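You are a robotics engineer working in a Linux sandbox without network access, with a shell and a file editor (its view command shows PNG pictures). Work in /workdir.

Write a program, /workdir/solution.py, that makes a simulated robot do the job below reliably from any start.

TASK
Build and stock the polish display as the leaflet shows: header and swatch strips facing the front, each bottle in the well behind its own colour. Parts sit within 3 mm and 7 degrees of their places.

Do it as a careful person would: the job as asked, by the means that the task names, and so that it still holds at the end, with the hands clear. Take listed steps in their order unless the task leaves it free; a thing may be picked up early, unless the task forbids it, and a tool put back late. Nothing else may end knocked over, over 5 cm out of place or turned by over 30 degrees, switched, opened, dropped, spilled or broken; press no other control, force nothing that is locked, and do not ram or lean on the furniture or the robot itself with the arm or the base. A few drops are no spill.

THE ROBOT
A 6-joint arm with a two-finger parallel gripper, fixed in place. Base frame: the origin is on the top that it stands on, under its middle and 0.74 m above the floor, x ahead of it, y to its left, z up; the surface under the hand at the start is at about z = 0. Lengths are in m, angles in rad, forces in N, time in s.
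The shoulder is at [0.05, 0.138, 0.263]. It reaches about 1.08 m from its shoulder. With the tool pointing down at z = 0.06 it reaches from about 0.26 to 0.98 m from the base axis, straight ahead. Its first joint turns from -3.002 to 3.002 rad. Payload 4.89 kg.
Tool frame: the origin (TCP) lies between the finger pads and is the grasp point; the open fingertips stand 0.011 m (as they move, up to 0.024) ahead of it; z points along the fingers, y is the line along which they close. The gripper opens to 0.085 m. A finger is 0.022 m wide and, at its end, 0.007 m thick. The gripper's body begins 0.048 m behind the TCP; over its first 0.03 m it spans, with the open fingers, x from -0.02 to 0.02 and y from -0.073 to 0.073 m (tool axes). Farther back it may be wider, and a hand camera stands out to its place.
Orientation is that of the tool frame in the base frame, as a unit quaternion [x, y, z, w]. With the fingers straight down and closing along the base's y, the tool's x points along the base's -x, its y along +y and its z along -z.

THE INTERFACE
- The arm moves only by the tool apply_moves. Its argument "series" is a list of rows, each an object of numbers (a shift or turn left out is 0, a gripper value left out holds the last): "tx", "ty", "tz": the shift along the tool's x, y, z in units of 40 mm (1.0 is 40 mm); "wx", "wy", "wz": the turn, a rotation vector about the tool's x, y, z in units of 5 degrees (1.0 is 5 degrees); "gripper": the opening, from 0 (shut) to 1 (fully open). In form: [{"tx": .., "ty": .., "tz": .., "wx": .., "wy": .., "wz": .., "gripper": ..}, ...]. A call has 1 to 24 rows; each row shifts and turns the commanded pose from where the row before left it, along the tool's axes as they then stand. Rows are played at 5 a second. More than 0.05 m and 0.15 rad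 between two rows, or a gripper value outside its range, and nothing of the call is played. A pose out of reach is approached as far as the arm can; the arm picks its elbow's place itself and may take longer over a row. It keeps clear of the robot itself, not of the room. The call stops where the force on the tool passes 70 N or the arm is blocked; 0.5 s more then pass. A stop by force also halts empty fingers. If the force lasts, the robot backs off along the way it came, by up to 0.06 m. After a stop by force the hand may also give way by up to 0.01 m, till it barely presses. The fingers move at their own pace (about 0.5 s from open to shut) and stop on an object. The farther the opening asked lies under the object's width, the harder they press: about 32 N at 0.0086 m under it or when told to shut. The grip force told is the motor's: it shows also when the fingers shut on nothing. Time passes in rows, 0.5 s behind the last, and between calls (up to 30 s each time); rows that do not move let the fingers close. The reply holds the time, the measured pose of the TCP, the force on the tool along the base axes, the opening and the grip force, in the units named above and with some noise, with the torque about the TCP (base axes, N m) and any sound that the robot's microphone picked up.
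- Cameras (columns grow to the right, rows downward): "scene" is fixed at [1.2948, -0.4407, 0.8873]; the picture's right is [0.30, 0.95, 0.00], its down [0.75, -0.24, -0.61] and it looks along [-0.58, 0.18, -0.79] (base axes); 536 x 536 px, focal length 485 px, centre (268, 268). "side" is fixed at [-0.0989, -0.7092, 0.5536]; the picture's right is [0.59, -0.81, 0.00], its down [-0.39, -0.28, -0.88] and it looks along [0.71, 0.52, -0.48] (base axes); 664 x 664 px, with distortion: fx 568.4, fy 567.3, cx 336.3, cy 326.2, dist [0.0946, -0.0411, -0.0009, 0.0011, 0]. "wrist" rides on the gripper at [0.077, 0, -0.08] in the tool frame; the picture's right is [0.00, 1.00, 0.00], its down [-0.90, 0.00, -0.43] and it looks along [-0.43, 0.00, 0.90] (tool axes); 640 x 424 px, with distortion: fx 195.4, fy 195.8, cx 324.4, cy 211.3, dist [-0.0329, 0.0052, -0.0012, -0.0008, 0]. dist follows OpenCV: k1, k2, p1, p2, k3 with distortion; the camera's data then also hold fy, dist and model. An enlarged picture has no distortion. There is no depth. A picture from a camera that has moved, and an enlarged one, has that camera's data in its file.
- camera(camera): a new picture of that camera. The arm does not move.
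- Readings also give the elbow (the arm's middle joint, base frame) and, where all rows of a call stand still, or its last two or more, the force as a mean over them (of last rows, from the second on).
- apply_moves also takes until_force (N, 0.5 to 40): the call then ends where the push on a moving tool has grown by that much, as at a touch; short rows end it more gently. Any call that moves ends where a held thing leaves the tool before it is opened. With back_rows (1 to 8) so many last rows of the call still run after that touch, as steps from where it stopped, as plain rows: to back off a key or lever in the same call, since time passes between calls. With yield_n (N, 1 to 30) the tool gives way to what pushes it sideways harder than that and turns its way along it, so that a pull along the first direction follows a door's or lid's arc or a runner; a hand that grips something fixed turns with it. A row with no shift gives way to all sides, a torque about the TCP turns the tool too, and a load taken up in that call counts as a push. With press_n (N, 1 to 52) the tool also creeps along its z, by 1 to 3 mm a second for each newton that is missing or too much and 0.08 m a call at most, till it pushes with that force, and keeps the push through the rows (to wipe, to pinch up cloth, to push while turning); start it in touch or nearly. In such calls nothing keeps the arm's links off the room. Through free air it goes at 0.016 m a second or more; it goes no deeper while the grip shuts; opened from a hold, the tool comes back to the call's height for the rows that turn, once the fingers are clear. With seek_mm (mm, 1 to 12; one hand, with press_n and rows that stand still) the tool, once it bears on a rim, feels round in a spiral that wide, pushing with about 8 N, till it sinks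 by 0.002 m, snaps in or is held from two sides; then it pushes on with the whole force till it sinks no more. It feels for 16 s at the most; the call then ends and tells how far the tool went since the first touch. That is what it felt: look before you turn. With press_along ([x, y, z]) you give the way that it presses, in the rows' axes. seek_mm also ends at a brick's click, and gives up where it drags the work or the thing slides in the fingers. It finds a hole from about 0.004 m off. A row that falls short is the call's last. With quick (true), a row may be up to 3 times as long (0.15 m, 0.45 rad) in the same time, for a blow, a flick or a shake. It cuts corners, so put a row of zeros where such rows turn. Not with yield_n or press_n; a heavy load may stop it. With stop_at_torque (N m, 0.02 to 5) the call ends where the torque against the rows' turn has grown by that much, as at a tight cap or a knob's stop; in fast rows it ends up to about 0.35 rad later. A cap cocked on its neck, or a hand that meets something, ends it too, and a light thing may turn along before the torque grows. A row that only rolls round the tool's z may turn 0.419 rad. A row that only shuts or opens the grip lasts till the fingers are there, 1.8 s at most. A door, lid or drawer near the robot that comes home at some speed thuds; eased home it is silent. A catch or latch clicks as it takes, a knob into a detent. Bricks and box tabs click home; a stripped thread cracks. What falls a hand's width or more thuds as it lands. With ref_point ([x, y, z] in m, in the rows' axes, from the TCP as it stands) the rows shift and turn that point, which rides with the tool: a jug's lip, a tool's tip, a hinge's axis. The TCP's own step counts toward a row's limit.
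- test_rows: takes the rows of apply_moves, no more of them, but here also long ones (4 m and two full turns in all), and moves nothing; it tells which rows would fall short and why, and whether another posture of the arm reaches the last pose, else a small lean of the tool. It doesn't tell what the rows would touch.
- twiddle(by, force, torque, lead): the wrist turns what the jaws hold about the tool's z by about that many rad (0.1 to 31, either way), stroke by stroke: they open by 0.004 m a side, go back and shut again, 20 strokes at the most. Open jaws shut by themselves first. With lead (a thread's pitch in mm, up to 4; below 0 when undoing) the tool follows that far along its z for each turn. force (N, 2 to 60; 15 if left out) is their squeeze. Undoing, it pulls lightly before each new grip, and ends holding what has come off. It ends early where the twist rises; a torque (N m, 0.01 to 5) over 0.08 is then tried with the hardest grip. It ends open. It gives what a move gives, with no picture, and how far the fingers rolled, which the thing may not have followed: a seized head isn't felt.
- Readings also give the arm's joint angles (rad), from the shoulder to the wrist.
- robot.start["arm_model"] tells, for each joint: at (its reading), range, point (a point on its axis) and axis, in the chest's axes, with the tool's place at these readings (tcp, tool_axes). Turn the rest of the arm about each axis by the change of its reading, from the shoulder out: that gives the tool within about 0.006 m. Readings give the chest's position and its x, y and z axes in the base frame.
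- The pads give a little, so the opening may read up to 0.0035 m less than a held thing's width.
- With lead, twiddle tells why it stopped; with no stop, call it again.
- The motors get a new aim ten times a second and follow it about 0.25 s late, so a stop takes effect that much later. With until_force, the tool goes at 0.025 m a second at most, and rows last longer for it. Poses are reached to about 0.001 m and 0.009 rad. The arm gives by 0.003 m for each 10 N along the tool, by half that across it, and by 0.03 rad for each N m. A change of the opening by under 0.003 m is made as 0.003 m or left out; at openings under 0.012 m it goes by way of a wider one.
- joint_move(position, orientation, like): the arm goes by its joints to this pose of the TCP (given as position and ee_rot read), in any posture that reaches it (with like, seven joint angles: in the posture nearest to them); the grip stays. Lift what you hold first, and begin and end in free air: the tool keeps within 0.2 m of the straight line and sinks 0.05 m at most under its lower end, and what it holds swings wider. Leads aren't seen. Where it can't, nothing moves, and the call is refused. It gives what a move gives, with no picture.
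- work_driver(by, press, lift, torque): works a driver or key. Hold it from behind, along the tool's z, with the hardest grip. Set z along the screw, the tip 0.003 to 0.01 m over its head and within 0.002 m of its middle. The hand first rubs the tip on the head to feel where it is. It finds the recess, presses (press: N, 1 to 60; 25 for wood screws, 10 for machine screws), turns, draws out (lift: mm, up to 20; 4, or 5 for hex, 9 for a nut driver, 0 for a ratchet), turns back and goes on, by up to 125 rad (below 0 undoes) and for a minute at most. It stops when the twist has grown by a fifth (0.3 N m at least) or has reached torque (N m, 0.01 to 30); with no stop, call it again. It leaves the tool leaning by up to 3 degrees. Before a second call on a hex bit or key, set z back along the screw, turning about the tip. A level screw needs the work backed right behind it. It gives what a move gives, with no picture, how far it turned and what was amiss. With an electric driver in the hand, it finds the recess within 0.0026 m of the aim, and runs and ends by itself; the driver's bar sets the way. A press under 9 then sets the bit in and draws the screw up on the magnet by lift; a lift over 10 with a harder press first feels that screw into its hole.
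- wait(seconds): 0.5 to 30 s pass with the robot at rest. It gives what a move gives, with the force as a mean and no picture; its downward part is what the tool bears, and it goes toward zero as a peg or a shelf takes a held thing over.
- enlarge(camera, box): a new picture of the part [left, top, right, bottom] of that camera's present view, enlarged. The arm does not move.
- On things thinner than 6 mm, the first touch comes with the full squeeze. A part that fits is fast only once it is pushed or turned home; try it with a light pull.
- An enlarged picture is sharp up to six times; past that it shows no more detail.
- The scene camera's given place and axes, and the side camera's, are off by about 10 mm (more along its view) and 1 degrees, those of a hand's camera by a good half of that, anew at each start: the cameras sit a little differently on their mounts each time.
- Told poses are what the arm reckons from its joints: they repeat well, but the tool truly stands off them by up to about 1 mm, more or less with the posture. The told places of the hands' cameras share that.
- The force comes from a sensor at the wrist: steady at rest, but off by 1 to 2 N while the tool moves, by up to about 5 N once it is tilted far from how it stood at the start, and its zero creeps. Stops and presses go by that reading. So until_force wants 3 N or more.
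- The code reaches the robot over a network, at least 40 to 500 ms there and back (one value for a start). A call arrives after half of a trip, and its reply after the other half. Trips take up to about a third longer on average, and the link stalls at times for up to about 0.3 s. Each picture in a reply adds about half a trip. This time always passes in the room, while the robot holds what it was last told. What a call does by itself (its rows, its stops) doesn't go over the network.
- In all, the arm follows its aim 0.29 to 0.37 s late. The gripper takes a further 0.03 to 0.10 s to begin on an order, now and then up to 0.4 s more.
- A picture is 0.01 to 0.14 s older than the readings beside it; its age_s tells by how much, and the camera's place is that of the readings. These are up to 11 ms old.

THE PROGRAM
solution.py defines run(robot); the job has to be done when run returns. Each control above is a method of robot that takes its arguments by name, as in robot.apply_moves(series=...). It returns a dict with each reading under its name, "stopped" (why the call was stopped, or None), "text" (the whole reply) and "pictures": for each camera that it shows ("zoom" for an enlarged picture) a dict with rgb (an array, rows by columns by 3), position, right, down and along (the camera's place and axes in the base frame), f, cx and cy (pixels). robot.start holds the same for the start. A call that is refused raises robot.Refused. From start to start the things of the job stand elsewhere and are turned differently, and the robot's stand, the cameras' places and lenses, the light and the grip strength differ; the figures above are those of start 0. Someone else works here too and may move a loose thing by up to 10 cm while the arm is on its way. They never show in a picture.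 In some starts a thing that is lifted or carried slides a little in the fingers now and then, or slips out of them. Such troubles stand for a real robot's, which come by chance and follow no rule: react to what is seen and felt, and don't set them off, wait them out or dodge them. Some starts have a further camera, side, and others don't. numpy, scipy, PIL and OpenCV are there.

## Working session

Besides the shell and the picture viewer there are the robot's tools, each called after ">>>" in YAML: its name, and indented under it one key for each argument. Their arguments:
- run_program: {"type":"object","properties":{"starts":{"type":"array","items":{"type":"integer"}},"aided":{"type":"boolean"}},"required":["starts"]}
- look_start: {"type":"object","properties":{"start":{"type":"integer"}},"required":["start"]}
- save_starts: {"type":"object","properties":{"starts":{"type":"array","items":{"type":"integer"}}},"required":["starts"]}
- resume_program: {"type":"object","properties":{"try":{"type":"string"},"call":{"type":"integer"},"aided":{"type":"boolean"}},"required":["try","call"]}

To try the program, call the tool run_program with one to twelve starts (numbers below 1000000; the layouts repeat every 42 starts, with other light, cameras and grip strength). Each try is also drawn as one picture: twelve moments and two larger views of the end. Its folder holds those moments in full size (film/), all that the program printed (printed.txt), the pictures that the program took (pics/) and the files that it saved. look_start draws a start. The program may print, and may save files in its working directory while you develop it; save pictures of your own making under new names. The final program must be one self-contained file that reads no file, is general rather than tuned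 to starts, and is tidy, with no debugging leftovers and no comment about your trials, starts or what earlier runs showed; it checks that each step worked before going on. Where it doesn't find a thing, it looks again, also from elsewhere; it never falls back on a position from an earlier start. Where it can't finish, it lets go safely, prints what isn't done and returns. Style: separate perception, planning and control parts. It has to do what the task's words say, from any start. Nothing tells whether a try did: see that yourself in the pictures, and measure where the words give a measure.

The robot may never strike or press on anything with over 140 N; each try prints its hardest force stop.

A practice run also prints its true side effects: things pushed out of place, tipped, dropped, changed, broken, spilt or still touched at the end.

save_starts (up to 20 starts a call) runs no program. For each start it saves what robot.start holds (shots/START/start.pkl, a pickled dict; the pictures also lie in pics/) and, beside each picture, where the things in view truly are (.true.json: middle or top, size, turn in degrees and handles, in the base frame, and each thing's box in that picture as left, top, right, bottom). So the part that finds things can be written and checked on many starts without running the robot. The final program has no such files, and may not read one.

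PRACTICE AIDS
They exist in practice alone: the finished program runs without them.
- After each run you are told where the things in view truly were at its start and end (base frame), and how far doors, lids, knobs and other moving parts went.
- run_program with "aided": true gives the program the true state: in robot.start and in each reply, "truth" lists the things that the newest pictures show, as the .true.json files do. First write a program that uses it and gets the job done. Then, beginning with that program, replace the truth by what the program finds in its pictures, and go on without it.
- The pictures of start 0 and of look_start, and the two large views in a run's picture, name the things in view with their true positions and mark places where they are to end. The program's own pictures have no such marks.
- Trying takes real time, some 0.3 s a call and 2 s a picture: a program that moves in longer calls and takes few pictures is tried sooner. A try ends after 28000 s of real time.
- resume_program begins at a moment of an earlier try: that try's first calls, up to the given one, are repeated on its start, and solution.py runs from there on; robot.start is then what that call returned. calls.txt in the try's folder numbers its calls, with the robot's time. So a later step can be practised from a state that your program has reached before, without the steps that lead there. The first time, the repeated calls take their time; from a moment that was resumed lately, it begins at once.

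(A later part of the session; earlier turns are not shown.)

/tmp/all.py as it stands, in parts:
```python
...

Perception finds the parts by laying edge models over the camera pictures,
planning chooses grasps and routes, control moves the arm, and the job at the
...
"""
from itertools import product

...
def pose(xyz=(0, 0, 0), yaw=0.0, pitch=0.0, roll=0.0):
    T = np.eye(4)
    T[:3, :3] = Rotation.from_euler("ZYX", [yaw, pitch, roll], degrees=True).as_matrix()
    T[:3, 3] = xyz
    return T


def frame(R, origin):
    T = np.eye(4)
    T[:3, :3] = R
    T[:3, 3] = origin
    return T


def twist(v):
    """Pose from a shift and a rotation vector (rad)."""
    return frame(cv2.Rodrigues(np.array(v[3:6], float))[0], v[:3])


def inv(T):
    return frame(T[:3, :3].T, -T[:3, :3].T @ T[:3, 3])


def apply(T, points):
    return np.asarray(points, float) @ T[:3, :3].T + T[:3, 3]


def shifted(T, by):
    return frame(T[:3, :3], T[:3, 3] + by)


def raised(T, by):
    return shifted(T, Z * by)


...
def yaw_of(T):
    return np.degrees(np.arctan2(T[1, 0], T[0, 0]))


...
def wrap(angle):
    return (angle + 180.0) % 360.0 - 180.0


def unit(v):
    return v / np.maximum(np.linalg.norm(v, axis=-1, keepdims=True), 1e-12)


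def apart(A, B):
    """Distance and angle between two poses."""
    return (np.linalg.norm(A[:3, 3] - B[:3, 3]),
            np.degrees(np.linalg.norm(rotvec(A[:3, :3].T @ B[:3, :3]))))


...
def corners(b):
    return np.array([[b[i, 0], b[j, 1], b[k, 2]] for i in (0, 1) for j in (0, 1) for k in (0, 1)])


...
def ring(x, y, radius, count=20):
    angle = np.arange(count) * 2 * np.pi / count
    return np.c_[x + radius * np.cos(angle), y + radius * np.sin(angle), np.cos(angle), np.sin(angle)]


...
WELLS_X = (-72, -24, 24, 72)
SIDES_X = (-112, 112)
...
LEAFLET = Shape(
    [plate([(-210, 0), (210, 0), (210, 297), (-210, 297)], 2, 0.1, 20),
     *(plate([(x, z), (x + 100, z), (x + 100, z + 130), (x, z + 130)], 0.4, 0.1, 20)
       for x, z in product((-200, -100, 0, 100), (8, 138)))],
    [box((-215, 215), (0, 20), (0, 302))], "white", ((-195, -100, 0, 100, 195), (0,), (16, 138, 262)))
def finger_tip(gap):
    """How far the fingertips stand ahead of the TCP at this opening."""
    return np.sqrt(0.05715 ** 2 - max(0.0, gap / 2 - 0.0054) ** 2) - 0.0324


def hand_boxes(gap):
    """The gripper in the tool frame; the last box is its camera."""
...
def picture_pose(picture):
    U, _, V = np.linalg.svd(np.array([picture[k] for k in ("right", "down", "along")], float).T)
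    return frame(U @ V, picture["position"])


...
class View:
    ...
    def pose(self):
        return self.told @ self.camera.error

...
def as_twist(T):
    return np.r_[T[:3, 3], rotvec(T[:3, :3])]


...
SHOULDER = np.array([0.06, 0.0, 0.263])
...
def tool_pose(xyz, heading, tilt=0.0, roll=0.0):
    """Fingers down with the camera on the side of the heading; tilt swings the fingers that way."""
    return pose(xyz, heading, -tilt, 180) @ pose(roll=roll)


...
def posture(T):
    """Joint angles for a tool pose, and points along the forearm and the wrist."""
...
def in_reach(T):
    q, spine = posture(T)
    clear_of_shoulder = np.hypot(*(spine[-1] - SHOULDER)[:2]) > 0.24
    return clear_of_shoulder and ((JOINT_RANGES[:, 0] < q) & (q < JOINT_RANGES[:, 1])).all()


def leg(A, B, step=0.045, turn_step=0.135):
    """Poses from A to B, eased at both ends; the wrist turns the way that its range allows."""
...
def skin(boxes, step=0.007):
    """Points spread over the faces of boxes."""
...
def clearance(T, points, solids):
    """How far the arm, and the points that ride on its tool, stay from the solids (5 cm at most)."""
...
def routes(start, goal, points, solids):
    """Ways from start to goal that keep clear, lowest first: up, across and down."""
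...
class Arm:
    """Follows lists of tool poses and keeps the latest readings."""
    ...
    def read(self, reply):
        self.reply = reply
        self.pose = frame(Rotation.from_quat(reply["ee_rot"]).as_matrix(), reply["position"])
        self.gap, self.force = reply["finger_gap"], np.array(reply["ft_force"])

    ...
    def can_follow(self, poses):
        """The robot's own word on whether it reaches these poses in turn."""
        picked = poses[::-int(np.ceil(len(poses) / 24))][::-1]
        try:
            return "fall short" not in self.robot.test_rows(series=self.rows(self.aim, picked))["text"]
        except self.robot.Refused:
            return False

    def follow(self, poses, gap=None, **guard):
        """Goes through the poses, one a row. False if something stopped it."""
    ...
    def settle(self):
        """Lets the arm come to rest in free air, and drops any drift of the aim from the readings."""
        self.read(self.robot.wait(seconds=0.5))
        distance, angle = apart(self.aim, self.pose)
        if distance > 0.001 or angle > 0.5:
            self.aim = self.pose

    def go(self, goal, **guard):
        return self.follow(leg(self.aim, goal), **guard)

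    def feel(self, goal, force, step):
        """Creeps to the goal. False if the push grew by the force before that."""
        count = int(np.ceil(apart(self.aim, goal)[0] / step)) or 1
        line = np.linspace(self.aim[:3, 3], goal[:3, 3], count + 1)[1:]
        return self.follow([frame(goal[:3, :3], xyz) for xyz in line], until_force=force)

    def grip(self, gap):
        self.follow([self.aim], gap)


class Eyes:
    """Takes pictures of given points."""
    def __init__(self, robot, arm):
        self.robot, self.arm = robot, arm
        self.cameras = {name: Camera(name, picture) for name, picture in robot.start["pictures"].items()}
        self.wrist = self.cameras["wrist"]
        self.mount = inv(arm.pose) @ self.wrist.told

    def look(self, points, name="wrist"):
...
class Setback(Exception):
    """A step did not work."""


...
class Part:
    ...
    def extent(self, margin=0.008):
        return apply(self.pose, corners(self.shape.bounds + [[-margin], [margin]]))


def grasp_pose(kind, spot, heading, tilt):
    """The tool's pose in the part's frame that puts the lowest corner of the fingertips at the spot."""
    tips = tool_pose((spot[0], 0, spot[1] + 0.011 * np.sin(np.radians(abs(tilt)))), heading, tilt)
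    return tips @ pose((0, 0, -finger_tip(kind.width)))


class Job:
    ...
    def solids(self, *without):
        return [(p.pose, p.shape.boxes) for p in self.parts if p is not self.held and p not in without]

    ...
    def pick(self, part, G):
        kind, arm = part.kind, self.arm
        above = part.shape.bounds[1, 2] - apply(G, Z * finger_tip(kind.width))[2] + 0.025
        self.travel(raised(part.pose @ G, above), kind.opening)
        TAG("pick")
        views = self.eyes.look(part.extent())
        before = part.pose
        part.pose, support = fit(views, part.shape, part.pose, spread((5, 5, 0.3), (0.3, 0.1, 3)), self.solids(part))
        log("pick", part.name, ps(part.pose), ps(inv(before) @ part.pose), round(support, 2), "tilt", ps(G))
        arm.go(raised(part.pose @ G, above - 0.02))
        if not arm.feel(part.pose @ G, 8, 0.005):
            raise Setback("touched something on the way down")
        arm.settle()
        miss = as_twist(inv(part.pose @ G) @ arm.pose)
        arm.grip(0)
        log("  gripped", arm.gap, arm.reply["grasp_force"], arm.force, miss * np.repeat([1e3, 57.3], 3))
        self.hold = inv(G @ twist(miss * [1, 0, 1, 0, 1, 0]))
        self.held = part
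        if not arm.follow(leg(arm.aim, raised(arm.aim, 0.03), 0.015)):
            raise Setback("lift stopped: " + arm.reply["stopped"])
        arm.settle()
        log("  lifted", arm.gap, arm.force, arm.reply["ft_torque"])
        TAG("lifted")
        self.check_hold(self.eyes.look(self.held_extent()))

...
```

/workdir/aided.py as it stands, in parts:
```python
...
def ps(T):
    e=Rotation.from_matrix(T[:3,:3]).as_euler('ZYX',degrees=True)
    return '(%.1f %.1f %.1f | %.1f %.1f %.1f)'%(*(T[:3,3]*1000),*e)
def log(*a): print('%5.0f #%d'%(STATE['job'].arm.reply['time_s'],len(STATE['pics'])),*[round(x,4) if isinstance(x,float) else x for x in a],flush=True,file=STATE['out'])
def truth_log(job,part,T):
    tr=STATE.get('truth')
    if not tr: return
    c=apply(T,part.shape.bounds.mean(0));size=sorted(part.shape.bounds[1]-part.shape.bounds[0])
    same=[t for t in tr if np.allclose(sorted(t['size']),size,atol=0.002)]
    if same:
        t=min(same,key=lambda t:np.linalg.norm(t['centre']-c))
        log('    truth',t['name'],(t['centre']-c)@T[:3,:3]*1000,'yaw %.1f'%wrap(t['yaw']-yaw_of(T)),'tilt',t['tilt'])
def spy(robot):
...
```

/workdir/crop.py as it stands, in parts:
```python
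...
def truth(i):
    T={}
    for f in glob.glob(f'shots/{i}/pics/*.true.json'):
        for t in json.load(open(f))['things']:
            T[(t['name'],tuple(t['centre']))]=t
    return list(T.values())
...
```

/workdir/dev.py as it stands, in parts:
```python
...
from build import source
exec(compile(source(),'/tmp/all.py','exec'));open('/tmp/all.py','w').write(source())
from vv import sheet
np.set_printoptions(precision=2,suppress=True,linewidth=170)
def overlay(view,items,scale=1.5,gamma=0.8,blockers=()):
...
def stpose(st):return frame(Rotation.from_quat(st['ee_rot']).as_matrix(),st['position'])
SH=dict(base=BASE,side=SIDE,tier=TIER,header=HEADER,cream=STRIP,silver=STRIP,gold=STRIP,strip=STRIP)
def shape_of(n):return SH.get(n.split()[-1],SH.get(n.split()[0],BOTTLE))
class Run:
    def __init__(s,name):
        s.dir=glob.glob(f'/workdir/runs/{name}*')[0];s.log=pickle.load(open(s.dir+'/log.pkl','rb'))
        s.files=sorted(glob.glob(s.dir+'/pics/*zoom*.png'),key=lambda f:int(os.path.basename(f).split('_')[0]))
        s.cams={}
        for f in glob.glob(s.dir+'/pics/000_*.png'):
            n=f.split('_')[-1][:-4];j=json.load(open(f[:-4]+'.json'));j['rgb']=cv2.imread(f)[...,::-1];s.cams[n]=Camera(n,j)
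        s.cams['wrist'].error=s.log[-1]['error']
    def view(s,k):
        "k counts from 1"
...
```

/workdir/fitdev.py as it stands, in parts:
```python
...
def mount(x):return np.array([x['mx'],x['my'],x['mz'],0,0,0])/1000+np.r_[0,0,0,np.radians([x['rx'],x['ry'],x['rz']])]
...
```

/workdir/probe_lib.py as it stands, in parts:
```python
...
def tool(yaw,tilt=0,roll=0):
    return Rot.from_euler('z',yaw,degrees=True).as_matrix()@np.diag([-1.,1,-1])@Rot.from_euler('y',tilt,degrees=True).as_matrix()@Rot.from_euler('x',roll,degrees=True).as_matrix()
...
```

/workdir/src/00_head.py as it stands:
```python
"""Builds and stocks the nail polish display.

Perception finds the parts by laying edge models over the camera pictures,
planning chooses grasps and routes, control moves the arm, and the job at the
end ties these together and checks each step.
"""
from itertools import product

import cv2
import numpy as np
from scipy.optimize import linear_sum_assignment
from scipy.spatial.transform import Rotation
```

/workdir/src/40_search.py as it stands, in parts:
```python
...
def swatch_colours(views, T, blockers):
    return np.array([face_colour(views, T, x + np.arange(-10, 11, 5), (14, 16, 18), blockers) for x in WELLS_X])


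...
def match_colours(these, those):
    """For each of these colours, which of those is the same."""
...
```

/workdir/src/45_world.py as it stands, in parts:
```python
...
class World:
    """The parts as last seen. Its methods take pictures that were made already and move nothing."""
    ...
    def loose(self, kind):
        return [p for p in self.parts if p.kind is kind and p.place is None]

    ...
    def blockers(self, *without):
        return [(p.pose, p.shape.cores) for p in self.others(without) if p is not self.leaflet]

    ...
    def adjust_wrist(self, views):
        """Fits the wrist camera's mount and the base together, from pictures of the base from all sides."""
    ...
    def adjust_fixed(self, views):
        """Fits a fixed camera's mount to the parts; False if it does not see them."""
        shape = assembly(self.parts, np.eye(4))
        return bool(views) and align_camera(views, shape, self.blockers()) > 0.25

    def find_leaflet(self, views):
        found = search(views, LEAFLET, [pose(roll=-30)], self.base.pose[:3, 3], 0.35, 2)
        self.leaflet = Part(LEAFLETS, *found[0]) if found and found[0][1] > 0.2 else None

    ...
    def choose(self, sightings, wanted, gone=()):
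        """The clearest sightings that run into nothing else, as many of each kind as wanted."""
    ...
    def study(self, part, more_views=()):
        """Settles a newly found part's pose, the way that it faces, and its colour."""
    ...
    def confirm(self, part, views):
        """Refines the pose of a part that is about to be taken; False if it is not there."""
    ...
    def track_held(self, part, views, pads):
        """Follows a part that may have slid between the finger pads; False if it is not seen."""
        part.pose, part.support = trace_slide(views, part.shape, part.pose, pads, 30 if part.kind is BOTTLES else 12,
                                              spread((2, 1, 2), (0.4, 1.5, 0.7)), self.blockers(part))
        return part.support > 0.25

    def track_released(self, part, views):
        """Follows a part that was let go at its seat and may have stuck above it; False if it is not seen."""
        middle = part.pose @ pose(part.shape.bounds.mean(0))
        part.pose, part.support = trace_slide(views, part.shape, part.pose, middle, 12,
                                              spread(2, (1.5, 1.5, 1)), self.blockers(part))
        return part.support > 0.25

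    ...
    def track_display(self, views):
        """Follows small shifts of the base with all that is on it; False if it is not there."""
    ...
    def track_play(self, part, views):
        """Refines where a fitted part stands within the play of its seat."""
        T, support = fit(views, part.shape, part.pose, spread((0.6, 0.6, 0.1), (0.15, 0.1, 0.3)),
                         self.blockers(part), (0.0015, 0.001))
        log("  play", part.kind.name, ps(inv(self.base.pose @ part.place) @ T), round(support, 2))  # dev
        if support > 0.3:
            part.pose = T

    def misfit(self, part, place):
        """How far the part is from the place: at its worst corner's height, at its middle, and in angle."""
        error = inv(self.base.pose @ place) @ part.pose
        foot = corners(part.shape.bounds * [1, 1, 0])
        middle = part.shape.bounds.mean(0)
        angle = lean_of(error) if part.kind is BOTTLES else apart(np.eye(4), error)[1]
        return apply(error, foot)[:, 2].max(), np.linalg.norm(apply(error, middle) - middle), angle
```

```bash
cd /workdir && cat > src/55_steps.py <<'E'

# ----------------------------------------------------------------------------
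# Planning: where to look, the leaflet's steps, grasps and the ways into the seats
# ----------------------------------------------------------------------------
def circle(centre, radius, height=0.03):
    return np.c_[ring(*centre[:2], radius)[:, :2], np.full(20, height)]


def viewpoints(eye, target, mount, now, headings=range(0, 360, 20), roll=0):
    """Tool poses that put the wrist camera at the eye, with the target clear of the fingers; handiest first."""
    sight, options = np.subtract(target, eye), []
    for heading in headings:
        tilt = np.degrees(np.arctan2(sight @ pose(yaw=heading)[:3, 0], -sight[2])) + 7
        T = tool_pose(eye, heading, tilt, roll) @ pose(-mount[:3, 3])
        if in_reach(T):
            options.append((abs(tilt) + 0.1 * np.degrees(abs(posture(T)[0][5] - posture(now)[0][5])), T))
    return [T for _, T in sorted(options, key=lambda option: option[0])[:4]]


def zones_round(base, onlooker):
    """Middles of the patches of table to search: first those beside the base and on the onlooker's side of it."""
    front = np.sign(apply(inv(base), onlooker)[1])
    spots = [(0, 0.13), (-0.33, 0.1), (0.33, 0.1), (0, -0.15), (-0.33, -0.2), (0.33, -0.2),
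             (0, 0.42), (-0.33, 0.4), (0.33, 0.4), (-0.6, 0), (0.6, 0)]
    centres = [apply(base, (x, front * y, 0)) for x, y in spots]
    return [c for c in centres if 0.15 < np.hypot(*c[:2]) < 1.15]


ROWS = [pose((0, -0.066, 0.006)), pose((0, -0.010, 0.0552)), pose((0, 0.046, 0.090))]
ROW_NAMES = ("bottom", "middle", "top")


class Step:
    """One part to fit: its place in the base's frame, and the earlier steps whose parts bear it."""

    def __init__(self, name, kind, place, bearers=()):
        self.name, self.kind, self.place, self.bearers, self.part = name, kind, place, bearers, None

    @property
    def done(self):
        return self.part is not None and self.part.place is not None

    def seat(self, base):
        """The place in the robot's frame, following the play of the parts that bear it."""
        if not self.bearers:
            return base @ self.place
        ends = apply(base, [(x / 1000, *self.place[1:3, 3]) for x in SIDES_X])
        moved = np.array([apply(step.part.pose @ inv(base @ step.place), end)
                          for step, end in zip((self.bearers[0], self.bearers[-1]), ends)])
        turn = np.degrees(np.cross(unit(ends[1] - ends[0]), unit(moved[1] - moved[0]))[2])
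        return pose(moved.mean(0), turn) @ pose(-ends.mean(0)) @ base @ self.place


def leaflet_steps():
    """All steps in the leaflet's order; rows run from the bottom up, wells from left to right."""
    sides = [Step(f"{name} side", SIDES, pose((x / 1000, 0.028, 0.006), 90))
             for name, x in zip(("left", "right"), SIDES_X)]
    tiers = [Step(f"{name} tier", TIERS, row, sides) for name, row in zip(ROW_NAMES[1:], ROWS[1:])]
    rows = list(zip(ROW_NAMES, ROWS, ([], tiers[:1], tiers[1:])))
    strips = [Step(f"{name} strip", STRIPS, row @ pose((0, -0.019, 0.006)), tier) for name, row, tier in rows]
    bottles = [Step(f"bottle {k} of the {name} row", BOTTLES, row @ pose((x / 1000, 0.007, 0.004)), tier)
               for name, row, tier in rows for k, x in enumerate(WELLS_X, 1)]
    return [*sides, *tiers, *strips, *bottles, Step("header", HEADERS, pose((0, 0.084, 0.086)), sides)]


def strips_by_row(strips):
    """Cream, silver and gold, told apart by how yellow they are."""
    silver, cream, gold = sorted(strips, key=lambda part: part.colour[0] - part.colour[2])
    return cream, silver, gold


def grasp_pose(kind, spot, heading, tilt):
    """The tool's pose in the part's frame that puts the lowest corner of the fingertips at the spot."""
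    tips = tool_pose((spot[0], 0, spot[1] + 0.011 * np.sin(np.radians(abs(tilt)))), heading, tilt)
    return tips @ pose((0, 0, -finger_tip(kind.width)))


def grasps(part, seat, solids):
    """Ways to take a part that also suit its seat, best first: (part's pose, tool on the part, turn at the seat).

    A bottle is round, so it may be taken from any side and set down either way across its row.
    """
    kind, options = part.kind, []
    spins, seat_turns = (range(0, 360, 15), (-90, 90)) if kind is BOTTLES else ((0,), (0,))
    for (k, spot), heading, tilt, spin in product(enumerate(kind.spots), (0,) if kind is BOTTLES else (0, 180),
                                                  range(-35, 46, 5), spins):
        G, start = grasp_pose(kind, spot, heading, tilt), part.pose @ pose(yaw=spin)
        if in_reach(start @ G) and in_reach(raised(start @ G, 0.08)):
            q = posture(start @ G)[0]
            strain = 40 * max(0, q[2] - 2.35) + 100 * max(0, 0.5 - q[2]) + 2 * abs(q[5]) * (kind is BOTTLES)
            options.append((abs(tilt - kind.tilt) + max(0, -tilt) + 12 * k + strain, G, start))
    options.sort(key=lambda option: option[0])
    hand, tried = skin(hand_boxes(kind.opening)), set()
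    for margin in (0.006, 0.002, -0.003):
        for k, (_, G, start) in enumerate(options):
            if k in tried or clearance(start @ G, hand, solids) < margin:
                continue
            rooms = {turn: clearance(seat @ pose(yaw=turn) @ G, hand, solids) for turn in seat_turns
                     if all(in_reach(raised(seat @ pose(yaw=turn) @ G, z)) for z in (0, kind.hover))}
            if rooms and max(rooms.values()) > margin:
                tried.add(k)
                yield start, G, pose(yaw=max(rooms, key=rooms.get))


def way_in(kind, end):
    """A part's poses in its seat's frame, from just over the seat to a firm push into it.

    Sides and strips fit their slots closely end to end. They dip one end in short
    of the slot's end, slide up against it, and only then lower the other end.
    """
    half = kind.shape.bounds[1, 0]

    def at(height, out=0.0, dip=0.0, back=0.0):
        corner = pose((end * half, 0, 0))
        return pose((end * out / 1000, back / 1000, height / 1000)) @ corner @ pose(pitch=end * dip) @ inv(corner)

    if kind in (SIDES, STRIPS):
        depth, low, dip = (14, 8.5, 4.0) if kind is SIDES else (8, 3, 2.6)
        stops = [at(depth + 4, -2.5, dip), at(low, -2.5, dip), at(low, 1.2, dip), at(low, 1.2), at(low - 1)]
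    elif kind is TIERS:
        stops = [at(40, back=-3), at(19, back=-3), at(16)]
    else:
        stops = [at(15 if kind is BOTTLES else 38)]
    poses, foot = stops[:1], corners(kind.shape.bounds)
    for A, B in zip(stops, [*stops[1:], at(-4)]):
        count = int(np.ceil(np.abs(apply(B, foot) - apply(A, foot)).max() / 0.0025))
        poses += [A @ twist(as_twist(inv(A) @ B) * k / count) for k in range(1, count + 1)]
    return poses
E
python - <<'E'
p='/workdir/src/60_arm.py';s=open(p).read()
s=s.replace('''    def grip(self, gap):
        self.follow([self.aim], gap)
''','''    def seek(self, force=10, radius=4):
        """Lets the robot feel round for a seat straight below the tool."""
        self.follow([self.aim] * 3, press_n=force, seek_mm=radius, press_along=(-self.aim[2, :3]).tolist())
        self.aim = self.pose

    def grip(self, gap):
        self.follow([self.aim], gap)
''')
s=s.replace('''        self.mount = inv(arm.pose) @ self.wrist.told
''','''        self.fixed = [name for name in self.cameras if name != "wrist"]
        self.mount = inv(arm.pose) @ self.wrist.told
''')
s+='''
    def look_fixed(self, points):
        return [view for name in self.fixed for view in self.look(points, name)]
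'''
open(p,'w').write(s)
E
cat > src/70_job.py <<'E'

# ----------------------------------------------------------------------------
# The job
# ----------------------------------------------------------------------------
class Setback(Exception):
    """A step did not work."""


class Lost(Setback):
    """A part is not where it was thought to be."""


class Job:
    def __init__(self, robot):
        self.arm = Arm(robot)
        self.eyes = Eyes(robot, self.arm)
        self.world = World()
        self.steps = leaflet_steps()
        self.held = self.hold = self.origin = None

    # -- getting about -------------------------------------------------------
    def move(self, poses, gap=None):
        if not self.arm.follow(poses, gap):
            self.check_grip()
            raise Setback("a move was stopped: " + self.arm.reply["stopped"])

    def travel(self, goal, gap=None):
        points = skin(hand_boxes(max(self.arm.gap, gap or 0)), 0.012)
        if self.held:
            points = np.vstack([points, apply(self.hold, skin(self.held.shape.boxes, 0.012))])
        for path in islice(routes(self.arm.aim, goal, points, self.world.solids(self.held)), 12):
            if self.arm.can_follow(path):
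                self.move(path, gap)
                return self.arm.settle()
        raise Setback("there is no clear way")

    def rise(self, height):
        self.move(leg(self.arm.aim, raised(self.arm.aim, height), 0.02))
        self.arm.settle()

    def stand(self, eye, target, **choices):
        """Puts the wrist camera at the eye, facing the target; False if it cannot get there."""
        for T in viewpoints(eye, target, self.eyes.mount, self.arm.aim, **choices):
            with suppress(Setback):
                self.travel(T)
                return True
        return False

    # -- finding things ------------------------------------------------------
    def scan(self, centre, radius, turn=0.0, base_views=None):
        """Pictures of a patch of table from two opposite sides."""
        views, across = [], (self.world.base.pose @ pose(yaw=turn))[:3, 1]
        for side in (-1, 1):
            eye = np.array([*centre[:2], 0.41]) + side * 0.15 * across
            inward = unit((SHOULDER - eye) * [1, 1, 0]) * np.sign(np.hypot(*(eye - SHOULDER)[:2]) - 0.55)
            if any(self.stand(eye + pull * inward, (*centre[:2], 0.03)) for pull in (0, 0.06, 0.12, 0.18)):
                views += self.eyes.look(circle(centre, radius))
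                if base_views is not None:
                    base_views += self.eyes.look(self.world.base.extent())
        return views

    def base_guesses(self):
        for name in self.eyes.fixed:
            views = self.eyes.look(circle((0.55, 0), 0.7), name)
            yield from (part.pose[:3, 3] for part in self.world.find_base(views, (0.55, 0), 0.55)[:1])
        for bearing, distance in product((0, -35, 35, -70, 70), (0.5, 0.8)):
            yield apply(pose(yaw=bearing), (distance, 0, 0))

    def view_base(self, centre, turn, ahead, height, roll=0):
        heading = np.degrees(np.arctan2(centre[1], centre[0] - SHOULDER[0])) + 20 + turn
        return self.stand(apply(pose(centre, heading), (ahead, 0, height)), centre, headings=[heading], roll=roll)

    def find_base(self):
        """Finds the base and gives pictures of it from two sides."""
        world, eyes = self.world, self.eyes
        for guess in self.base_guesses():
            if not self.view_base(guess, 0, 0.05, 0.41):
                continue
            found = world.find_base(eyes.look(circle(guess, 0.26)), guess, 0.18)
            if found:
                world.base = found[0]
                views = eyes.look(world.base.extent(0.02))
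                if self.view_base(world.base.pose[:3, 3], 180, 0.06, 0.41):
                    views += eyes.look(world.base.extent(0.03))
                if world.adjust_wrist(views):
                    world.base.place = np.eye(4)
                    world.parts.append(world.base)
                    return views
                eyes.wrist.error = np.eye(4)
        raise Setback("the base was not found")

    def gather(self, wanted, zones, least, gone=(), base_views=None):
        """Searches zone after zone, so many at least, for parts of the wanted kinds."""
        sightings, found = [], []
        for count, (centre, radius, turn) in enumerate(zones, 1):
            views = self.scan(centre, radius, turn, base_views)
            if base_views:
                self.world.adjust_wrist(base_views)
            for kind in LOOSE_KINDS:
                if views and kind in wanted:
                    sightings += self.world.sight(views, kind, centre, radius)
            found = self.world.choose(sightings, wanted, gone)
            log("zone", centre, len(views), [(p.kind.name, round(p.support, 2)) for p in found])  # dev
            if count >= least and len(found) == len(wanted):
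                break
        return found

    def survey(self):
        """Finds all the parts and the leaflet, and adjusts the cameras to them."""
        world, eyes = self.world, self.eyes
        self.rise(max(0.0, 0.34 - self.arm.aim[2, 3]))
        base_views = self.find_base()
        leaflet_views = eyes.look(circle(world.base.pose[:3, 3], 0.36, 0.1))
        centres = zones_round(world.base.pose, eyes.cameras["scene"].told[:3, 3])
        zones = [(c, 0.26, turn) for part, turn in ((centres[:3], 0), (centres, 60)) for c in part]
        wanted = [step.kind for step in self.steps]
        world.parts += self.gather(wanted, zones, 3, base_views=base_views)
        groups = [[p for p in world.parts if p.kind in kinds] for kinds in ((BASES, STRIPS), (BOTTLES,), (SIDES, TIERS, HEADERS))]
        fixed_views = {name: [view for group in groups if group
                              for view in eyes.look(np.vstack([p.extent(0.04) for p in group]), name)]
                       for name in eyes.fixed}
        eyes.fixed = [name for name in eyes.fixed if world.adjust_fixed(fixed_views[name])]
        world.find_leaflet(leaflet_views + eyes.look_fixed(circle(world.base.pose[:3, 3], 0.36, 0.1)))
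        for turn, ahead, height, roll in ((180, -0.08, 0.25, 0), (90, 0.07, 0.26, 18), (0, -0.08, 0.24, 0)):
            if self.view_base(world.base.pose[:3, 3], turn, ahead, height, roll):
                base_views += eyes.look(world.base.extent())
        world.adjust_wrist(base_views)
        for part in world.parts[1:]:
            world.study(part)
        eyes.fixed = [name for name in eyes.fixed if world.adjust_fixed(fixed_views[name])]
        for part in world.parts[1:]:
            world.study(part, [view for name in eyes.fixed for view in fixed_views[name]])

    def find_again(self, part):
        """Looks for a part that has gone, round its last place and then farther off."""
        world, last = self.world, part.pose[:3, 3]
        zones = [(last, 0.17, 0), (last, 0.24, 60), *((c, 0.26, 0) for c in zones_round(world.base.pose, last)[:6])]
        for found in self.gather([part.kind], zones, 1, [part]):
            part.pose, part.views = found.pose, found.views
            world.study(part, self.eyes.look_fixed(part.extent(0.02)))
            return True
        return False

    def find_display(self):
        for turn in (0, 60):
            if self.world.find_display(self.scan(self.world.base.pose[:3, 3], 0.3, turn)):
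                return
        raise Setback("the display was not found")

    def read_swatches(self, strips):
        """The swatches' colours, row by row, seen from the front."""
        base, views = self.world.base.pose, []
        points = np.vstack([p.extent() for p in strips])
        for eye in ((0, -0.22, 0.27), (0, -0.17, 0.33), (0.08, -0.15, 0.38), (-0.08, -0.15, 0.38)):
            if self.stand(apply(base, eye), points.mean(0)):
                views += self.eyes.look(points)
                colours = np.vstack([swatch_colours(views, p.pose, self.world.blockers(p)) for p in strips])
                if np.isfinite(colours).all():
                    return colours
        raise Setback("the swatches could not be read")

    # -- handling ------------------------------------------------------------
    def check_grip(self):
        """Raises Lost if the fingers do not stand at the width of the part that they should hold."""
        if self.held and abs(self.arm.gap - self.held.kind.width) > 0.003:
            self.held.pose = self.arm.pose @ self.hold
            kind, self.held = self.held.kind, None
            self.arm.grip(max(kind.opening, self.arm.gap + 0.01))
            self.arm.go(raised(self.arm.aim, 0.05))
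            raise Lost("it is not in the fingers")

    def pick(self, step):
        """Takes the step's part. Gives the turn with which it is to be seated."""
        arm, part, kind = self.arm, step.part, step.kind
        for start, G, turn in islice(grasps(part, step.seat(self.world.base.pose), self.world.solids(part)), 60):
            above = part.shape.bounds[1, 2] - apply(G, Z * finger_tip(kind.width))[2] + 0.025
            if arm.can_follow([*leg(arm.aim, raised(start @ G, 0.2)), start @ G]):
                break
        else:
            raise Setback("there is no way to take it")
        part.pose = start
        log("pick", step.name, ps(part.pose), "grasp", ps(G), yaw_of(turn))  # dev
        self.travel(raised(part.pose @ G, above), kind.opening)
        if not self.world.confirm(part, self.eyes.look(part.extent())):
            raise Lost("it was moved")
        goal = part.pose @ G
        self.move(leg(arm.aim, raised(goal, above - 0.02)))
        if not arm.feel(goal, 6, 0.005) and apart(arm.pose, goal)[0] > 0.003:
            self.rise(above)
            raise Lost("the fingers met something beside it")
        arm.settle()
        self.hold = inv(G @ twist(as_twist(inv(goal) @ arm.pose) * [1, 0, 1, 0, 1, 0]))
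        arm.grip(0)
        self.held, self.origin = part, part.pose
        self.check_grip()
        self.rise(0.03)
        self.check_grip()
        return turn

    def line_up(self, step, turn):
        """Hovers over the seat and measures both it and the held part. Gives the seat."""
        arm, world, part = self.arm, self.world, self.held
        for _ in range(3):
            self.travel(raised(step.seat(world.base.pose) @ turn @ inv(self.hold), part.kind.hover))
            self.check_grip()
            part.pose = arm.pose @ self.hold
            views = self.eyes.look(world.base.extent()) + self.eyes.look(part.extent())
            if world.track_display(views):
                break
            self.find_display()
        else:
            raise Setback("the display is not seen clearly")
        pads = arm.pose @ pose((0, 0, finger_tip(arm.gap) - 0.012))
        seen = world.track_held(part, views[-1:] + self.eyes.look_fixed(part.extent(0.02)), pads)
        log("  in hand", ps(inv(arm.pose @ self.hold) @ part.pose), round(part.support, 2))  # dev
        truth_log(self, part)  # dev
        if not seen:
            raise Setback("the part is not seen in the fingers")
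        self.hold = inv(arm.pose) @ part.pose
        for bearer in step.bearers:
            world.track_play(bearer.part, views)
        return step.seat(world.base.pose) @ turn

    def insert(self, seat, attempt):
        """Lowers the held part into its seat; True if it got to the bottom."""
        arm, kind = self.arm, self.held.kind
        end = np.sign(self.hold[0, 0]) * (-1) ** attempt
        path = [seat @ T @ inv(self.hold) for T in way_in(kind, end)]

        def height():
            return apply(inv(seat) @ arm.pose @ self.hold, np.zeros(3))[2]

        self.move(leg(arm.aim, frame(path[0][:3, :3], (*path[0][:2, 3], arm.aim[2, 3]))))
        if arm.feel(path[0], 6, 0.02):
            arm.follow(path[1:], until_force=12)
            log("  down", ps(inv(seat) @ arm.pose @ self.hold), arm.force, arm.reply["ft_torque"], (arm.reply["stopped"] or "")[:18])  # dev
            if height() > 0.002 and attempt and kind is not BOTTLES:
                arm.seek()
                log("  seek", ps(inv(seat) @ arm.pose @ self.hold), arm.force, arm.reply["ft_torque"])  # dev
        self.check_grip()
        return height() < 0.002

    def release(self, T):
        """Lets go of the held part, which is thought to stand at T, and lifts the fingers off it."""
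        arm, part = self.arm, self.held
        arm.aim = arm.pose
        arm.grip(part.kind.opening)
        part.pose, self.held = T, None
        self.rise(0.055)

    def check_seated(self, step, views):
        part = step.part
        seen = self.world.track_released(part, views + self.eyes.look_fixed(part.extent(0.02)))
        height, shift, angle = self.world.misfit(part, step.place)
        log("  seated", ps(inv(self.world.base.pose @ step.place) @ part.pose), round(part.support, 2), np.array([height * 1000, shift * 1000, angle]))  # dev
        truth_log(self, part)  # dev
        if not seen:
            raise Lost("it is not seen at its place")
        if height > 0.003 or shift > 0.0028 or angle > 5:
            raise Setback("it does not sit right")
        part.place = step.place

    def put(self, step, turn):
        for attempt in range(5):
            seat = self.line_up(step, turn)
            if self.insert(seat, attempt):
                self.release(seat)
                views = self.eyes.look(self.world.base.extent()) + self.eyes.look(step.part.extent())
                self.world.track_display(views)
                step.part.pose = step.seat(self.world.base.pose) @ turn
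                return self.check_seated(step, views[-1:])
            self.rise(max(0.01, raised(seat @ inv(self.hold), step.kind.hover)[2, 3] - self.arm.aim[2, 3]))
        raise Setback("it does not go in")

    def put_back(self):
        """Sets the held part down where it was taken from."""
        with suppress(Setback):
            self.travel(raised(self.origin @ inv(self.hold), 0.04))
            self.insert(self.origin, 1)
        if self.held:
            self.arm.feel(raised(self.arm.aim, -self.arm.aim[2, 3]), 5, 0.01)
            self.release(self.arm.pose @ self.hold)

    def install(self, step):
        """Does one step, with a few tries."""
        for _ in range(4):
            try:
                return self.put(step, self.pick(step))
            except Setback as setback:
                print(f"{step.name}: {setback}")
                log("SETBACK", step.name, setback, self.arm.reply["text"][:500].replace("\n", " | "))  # dev
                if self.held:
                    self.put_back()
                if isinstance(setback, Lost) and not self.find_again(step.part):
                    return

    # -- the leaflet's steps -------------------------------------------------
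    def steps_for(self, kind):
        return [step for step in self.steps if step.kind is kind]

    def assign(self, kind):
        """Gives each step of this kind its part."""
        steps, parts = self.steps_for(kind), self.world.loose(kind)
        if len(parts) < len(steps):
            raise Setback(f"only {len(parts)} of {len(steps)} of the kind '{kind.name}' were found")
        if kind is STRIPS:
            parts = strips_by_row(parts)
        elif kind is BOTTLES:
            swatches = self.read_swatches([step.part for step in self.steps_for(STRIPS)])
            STATE["colours"] = (swatches, [p.colour for p in parts])  # dev
            parts = [parts[k] for k in match_colours(swatches, [p.colour for p in parts])]
        else:
            parts.sort(key=lambda p: np.hypot(*p.pose[:2, 3]))
        for step, part in zip(steps, parts):
            step.part = part

    def build(self):
        self.survey()
        for kind in (SIDES, TIERS, STRIPS, BOTTLES, HEADERS):
            self.assign(kind)
            for step in self.steps_for(kind):
                self.install(step)
                if not step.done and kind is not BOTTLES:
                    raise Setback(f"the {step.name} is not in its place")


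def run(robot):
    job = Job(robot)
    job = DEV(job, robot)  # dev
    try:
        job.build()
    except Setback as setback:
        print("Stopped:", setback)
        log("STOPPED", setback)  # dev
    with suppress(Setback):
        job.rise(max(0.0, 0.36 - job.arm.aim[2, 3]))
    undone = [step.name for step in job.steps if not step.done]
    print("Not done: " + ", ".join(undone) if undone else "The display is built and stocked.")
    FINISH(job)  # dev
E
python - <<'E'
p='/workdir/src/00_head.py';s=open(p).read()
s=s.replace("from itertools import product","from contextlib import suppress\nfrom itertools import islice, product")
open(p,'w').write(s)
E
cat > hooks.py <<'E'
import time,pickle,atexit
np.set_printoptions(precision=2,suppress=True,linewidth=170,legacy='1.25')
STATE={'pics':[]}
def ps(T):
    e=Rotation.from_matrix(T[:3,:3]).as_euler('ZYX',degrees=True)
    return '(%.1f %.1f %.1f | %.1f %.1f %.1f)'%(*(T[:3,3]*1000),*e)
def log(*a):
    if 'out' in STATE: print('%4.0f #%d'%(STATE['job'].arm.reply['time_s'],len(STATE['pics'])),*[round(x,4) if isinstance(x,float) else x for x in a],flush=True,file=STATE['out'])
def truth_of(part):
    tr=STATE.get('truth')
    if not tr: return
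    T=part.pose;c=apply(T,part.shape.bounds.mean(0));size=sorted(part.shape.bounds[1]-part.shape.bounds[0])
    same=[t for t in tr.values() for t in t if np.allclose(sorted(t['size']),size,atol=0.002)]
    if same:
        t=min(same,key=lambda t:np.linalg.norm(t['centre']-c))
        if np.linalg.norm(t['centre']-c)<0.025: return t['name'].split()[0],(t['centre']-c)@T[:3,:3]*1000,'yaw %.1f'%wrap(t['yaw']-yaw_of(T)),'tilt',t['tilt']
def truth_log(job,part):
    t=truth_of(part)
    if t: log('    truth',*t)
def DEV(job,robot):
    import sys
    STATE['out']=open('log.txt','w');STATE['job']=job
    enlarge=robot.enlarge
    def look(**kw):
        r=enlarge(**kw);j=job
        if 'truth' in r:
            tr=r['truth'] if isinstance(r['truth'],list) else r['truth']['things']
            STATE.setdefault('truth',{})[kw['camera']]=tr
        f=sys._getframe(1);names=[]
        while f: names.append(f.f_code.co_name);f=f.f_back
        tag=[n for n in names if n not in('look','look_fixed','<listcomp>','<genexpr>','<dictcomp>')][0]
        STATE['pics'].append(dict(tag=tag,camera=kw['camera'],tool=j.arm.pose,gap=j.arm.gap,held=j.held and j.world.parts.index(j.held),hold=j.hold,errors={n:c.error for n,c in j.eyes.cameras.items()},leaflet=j.world.leaflet and j.world.leaflet.pose,parts=[(p.kind.name,p.pose,p.place) for p in j.world.parts],truth=STATE.get('truth',{}).get(kw['camera']),pic={k:v for k,v in r['pictures']['zoom'].items() if k!='rgb'}))
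        if kw['camera']=='wrist':STATE['pics'][-1]['pic']['position']=(j.arm.pose@j.eyes.mount)[:3,3]
        return r
    robot.enlarge=look
    survey,build=job.survey,job.build
    def surveyed():
        survey();w=job.world
        log('SURVEY base',ps(w.base.pose),round(w.base.support,2),'leaflet',w.leaflet and (ps(inv(w.base.pose)@w.leaflet.pose),round(w.leaflet.support,2)),job.eyes.fixed)
        for n,c in job.eyes.cameras.items(): log('  cam',n,as_twist(c.error)*np.repeat([1e3,57.3],3))
        for p in w.parts[1:]: log('  part',p.kind.name,ps(p.pose),round(p.support,2),p.colour if p.colour is not None else '',*(truth_of(p) or ()))
        STATE['surveyed']=[(p.kind.name,p.pose,p.colour) for p in w.parts]
        if 'AFTER_SURVEY' in globals(): AFTER_SURVEY(job)
    def built():
        try: build()
        except Setback: raise
        except Exception: FINISH(job);raise
    job.survey,job.build=surveyed,built
    return job
def FINISH(job):
    log('END',[s.name for s in job.steps if not s.done])
    pickle.dump(dict(pics=STATE['pics'],colours=STATE.get('colours'),surveyed=STATE.get('surveyed'),errors={n:c.error for n,c in job.eyes.cameras.items()},leaflet=job.world.leaflet and job.world.leaflet.pose,final=[(s.name,s.part and s.part.pose,s.place) for s in job.steps],base=job.world.base and job.world.base.pose),open('log.pkl','wb'));STATE['out'].close()
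E
cat > build.py <<'E'
import glob,sys,re
def source(dev=(),upto='99'):
    fs=[f for f in sorted(glob.glob('/workdir/src/*.py')) if f.split('/')[-1][:2]<=upto]
    s='\n'.join(open(f).read() for f in fs)
    if not dev: return ''.join(l for l in s.splitlines(True) if not l.rstrip().endswith('# dev'))
    return s+'\n'+'\n'.join(open(f).read() for f in dev)
if __name__=='__main__':
    open('/workdir/solution.py','w').write(source(sys.argv[1:]))
E
sed -i "s#exec(compile(source(),'/tmp/all.py','exec'));open('/tmp/all.py','w').write(source())#_s=source(['/workdir/hooks.py']);exec(compile(_s,'/tmp/all.py','exec'));open('/tmp/all.py','w').write(_s)#" dev.py
python - <<'E'
p='/workdir/dev.py';s=open(p).read()
s=s.replace("s.log=pickle.load(open(s.dir+'/log.pkl','rb'))","s.all=pickle.load(open(s.dir+'/log.pkl','rb'));s.log=s.all if isinstance(s.all,list) else s.all['pics']")
s=s.replace("        s.cams['wrist'].error=s.log[-1]['error']\n","        for n,e in ({'wrist':s.log[-1]['error']} if isinstance(s.all,list) else s.all['errors']).items(): s.cams[n].error=e\n")
s=s.replace("SH=dict(","SH=dict(leaflet=LEAFLET,").replace("linewidth=170)","linewidth=170,legacy='1.25')")
open(p,'w').write(s)
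E
cat > /tmp/t9.py <<'E'
exec(open('/workdir/dev.py').read())
from crop import truth
import collections
def world_of(i):
    tr=truth(i);P=lambda t:pose((*t['centre'][:2],t['foot_top_z'][0]),t['yaw'])
    get=lambda w:[P(t) for t in tr if w in t['name'].split()]
    w=World();w.base=Part(BASES,get('base')[0]);w.base.place=np.eye(4)
    c,s=get('cream')[0],get('silver')[0]
    B={n:get(n)[0] for n in 'red pink orange yellow purple blue teal green'.split()}
    u=(B['green']-B['teal'])[:3,3];v=(B['teal']-B['yellow'])[:3,3]
    B.update(white=shifted(B['yellow'],-v),nude=shifted(B['red'],u),brown=shifted(B['blue'],u),black=shifted(B['green'],u))
    r=lambda T:np.hypot(*T[:2,3])
    order=[Part(SIDES,T) for T in sorted(get('side'),key=r)]+[Part(TIERS,T) for T in sorted(get('tier'),key=r)]+[Part(STRIPS,T) for T in(c,s,frame(c[:3,:3],(c+s)[:3,3]/2))]+[Part(BOTTLES,B[n]) for n in 'red pink orange yellow purple blue teal green white nude brown black'.split()]+[Part(HEADERS,get('header')[0])]
    w.parts=[w.base]+order
    W=w.base.pose if abs(wrap(yaw_of(w.base.pose)-yaw_of(c)))<90 else w.base.pose@pose(yaw=180)
    w.leaflet=Part(LEAFLETS,W@pose((0,0.13,0),roll=-30))
    return w,order
if __name__=='__main__':
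  for i in [int(a) for a in sys.argv[1:]]:
    if not os.path.exists(f'shots/{i}'):continue
    try:w,order=world_of(i)
    except Exception as e: print(i,'no truth');continue
    steps=leaflet_steps();out=[];t=time.time()
    for st,p in zip(steps,order):
        st.part=p;seat=st.seat(w.base.pose)
        g=next(grasps(p,seat,w.solids(p)),None)
        if g is None: out.append('NONE')
        else:
            s0,G,turn=g;hand=skin(hand_boxes(p.kind.opening))
            tilt=np.degrees(np.arctan2(G[0,2],-G[2,2]))*np.sign(G[0,0]*1.)
            c=min(clearance(s0@G,hand,w.solids(p)),clearance(seat@turn@G,hand,w.solids(p)))
            pts=np.vstack([skin(hand_boxes(p.kind.width),0.012),apply(inv(G),skin(p.shape.boxes,0.012))])
            ok=next(routes(raised(s0@G,0.03),raised(seat@turn@G,p.kind.hover),pts,w.solids(p)),None)
            out.append('%d%s%s'%(round(tilt),'' if c>0.006 else '[%.0f]'%(c*1000),'' if ok else 'NOROUTE'))
        p.pose=seat;p.place=st.place
    print(i,' '.join(out),'%.0fs'%(time.time()-t),flush=True)
E
(python /tmp/t9.py $(seq 0 20) > /tmp/a.txt 2>&1 &) ; timeout 550 python /tmp/t9.py $(seq 21 39) > /tmp/b.txt 2>&1; sleep 10; cat /tmp/a.txt /tmp/b.txt
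```

```text
0 5 20 10 20 10[5] 10[5] 10[5] 30 10 10 10 10 10 20 10 10 15 10 10 25 9s
1 5 20 10 35 10[5] 10[5] 10[5] 10 10 10 10 10 10 10 10 10 10 10 10 25 7s
2 5 25 20 30 10[5] 10[5] 10[5] 20 10 10 10 10 10 10 10 10 10 10 10 25 9s
4 5 25 5 25 10[5] 10[5] 10[5] 20 10 10 10 10 10 10 10 10 10 10 10 25 9s
5 5 15 5 10 10[5] 10[5] 10[5] 20 10 10 10 10 10 10 10 10 10 10 10 25 9s
6 5 20 15 30 10[5] 10[5] 10[5] 15 10 10 10 10 10 10 10 10 10 10 10 25 10s
7 5 30 20 30 10[5] 10[5] 10[5] 15 10 10 10 10 10 10 10 10 10 10 10 25 9s
8 5 5 0 5 10[5] 10[5] 10[5] 25 10 10 10 10 10 15 10 10 15 10 10 25 8s
9 5 20 10 20 10[2] 10[5] 10[5] 10 10 10 10 10 10 10 10 10 10 10 10 25 8s
10 5 25 15 25 10[5] 10[5] 10[5] 10 10 10 10 10 10 10 10 10 10 10 10 25 9s
11 5 25 0 5 10[5] 10[5] 10[5] 25 10 10 10 10 10 15 10 10 15 10 10 25 10s
12 5 5 0 10 10[5] 10[5] 10[5] 10 10 10 10 10 10 10 10 10 10 10 10 25 9s
13 5 20 0[-3] 25 10[5] 10[5] 10[5] 10 10 10 10 10 10 10 10 10 10 10 10 25 9s
14 5 30 25 45 10[5] 10[5] 10[5] 10 10 10 10 10 10 10 10 10 10 10 10 25 9s
15 5 25 0 0 10[5] 10[5] 10[5] 15 10 10 10 10 10 10 10 10 10 10 10 25 10s
16 5 15 5 5 10[5] 10[5] 10[5] 10 10 10 10 10 10 10 10 10 10 10 10 25 9s
17 5 5 0 0 10[5] 10[5] 10[5] 25 10 10 10 10 10 10 10 10 15 10 10 25 10s
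18 5 20 10 20 10[5] 10[5] 10[5] 10 10 10 10 10 10 10 10 10 10 10 10 25 8s
19 5 5 0 0 10[5] 10[5] 10[5] 25 10 10 10 10 10 10 10 10 20 10 10 25 10s
21 5 20 15 15 10[5] 10[5] 10[5] 15 10 10 10 10 10 10 10 10 10 10 10 25 8s
22 5 35 0 5 10[5] 10[5] 10[5] 10 10 10 10 10 10 10 10 10 10 10 10 25 9s
23 5 10 5 10 10[5] 10[5] 10[5] 15 10 10 10 10 10 10 10 10 10 10 10 25 7s
24 5 10 0 10 10[5] 10[5] 10[5] 20 10 10 10 10 10 10 10 10 10 10 10 25 9s
25 5 10 5 5 10[5] 10[5] 10[5] 10 10 10 10 10 10 10 10 10 10 10 10 25 9s
26 5 20 15 30 10[5] 10[5] 10[5] 10 10 10 10 10 10 10 10 10 10 10 10 25 8s
27 5 10 10 20 10[5] 10[5] 10[5] 10 10 10 10 10 10 10 10 10 10 10 10 25 11s
28 5 10 5 30 10[5] 10[5] 10[5] 20 10 10 10 10 10 10 10 10 10 10 10 25 9s
29 5 25 20 30 10[5] 10[5] 10[5] 10 10 10 10 10 10 10 10 10 10 10 10 25 8s
30 5 10 5[-1] 10 10[5] 10[5] 10[5] 25 10 10 10 10 10 15 10 10 15 10 10 25 10s
31 5 15 5 10 10[5] 10[5] 10[5] 10 10 10 10 10 10 10 10 10 10 10 10 25 9s
32 5 15 10 10 10[5] 10[5] 10[5] 10 10 10 10 10 10 10 10 10 10 10 10 25 10s
33 5 35 25 40NOROUTE NONE 10[5] 10[5] 10 10 10 10 10 10 10 10 10 10 10 10 25NOROUTE 8s
34 5 10 5 20 10[5] 10[5] 10[5] 10 10 10 10 10 10 10 10 10 10 10 10 25 9s
35 5 15 10 15 10[5] 10[5] 10[5] 10 10 10 10 10 10 10 10 10 10 10 10 25 9s
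36 5 10 5 10 10[5] 10[5] 10[5] 10 10 10 10 10 10 10 10 10 10 10 10 25 10s
37 5 30 25 45 10[5] 10[5] 10[5] 10 10 10 10 10 10 10 10 10 10 10 10 25 9s
38 5 30 25 35 10[5] 10[5] 10[5] 10 10 10 10 10 10 10 10 10 10 10 10 25 9s
39 5 10 5 20 10[5] 10[5] 10[5] 10 10 10 10 10 10 10 10 10 10 10 10 25 8s
```

```bash
cd /workdir && python build.py hooks.py && python -m pyflakes solution.py 2>/dev/null | head; python -c "import ast;ast.parse(open('solution.py').read())"
```

```text
(no output)
```

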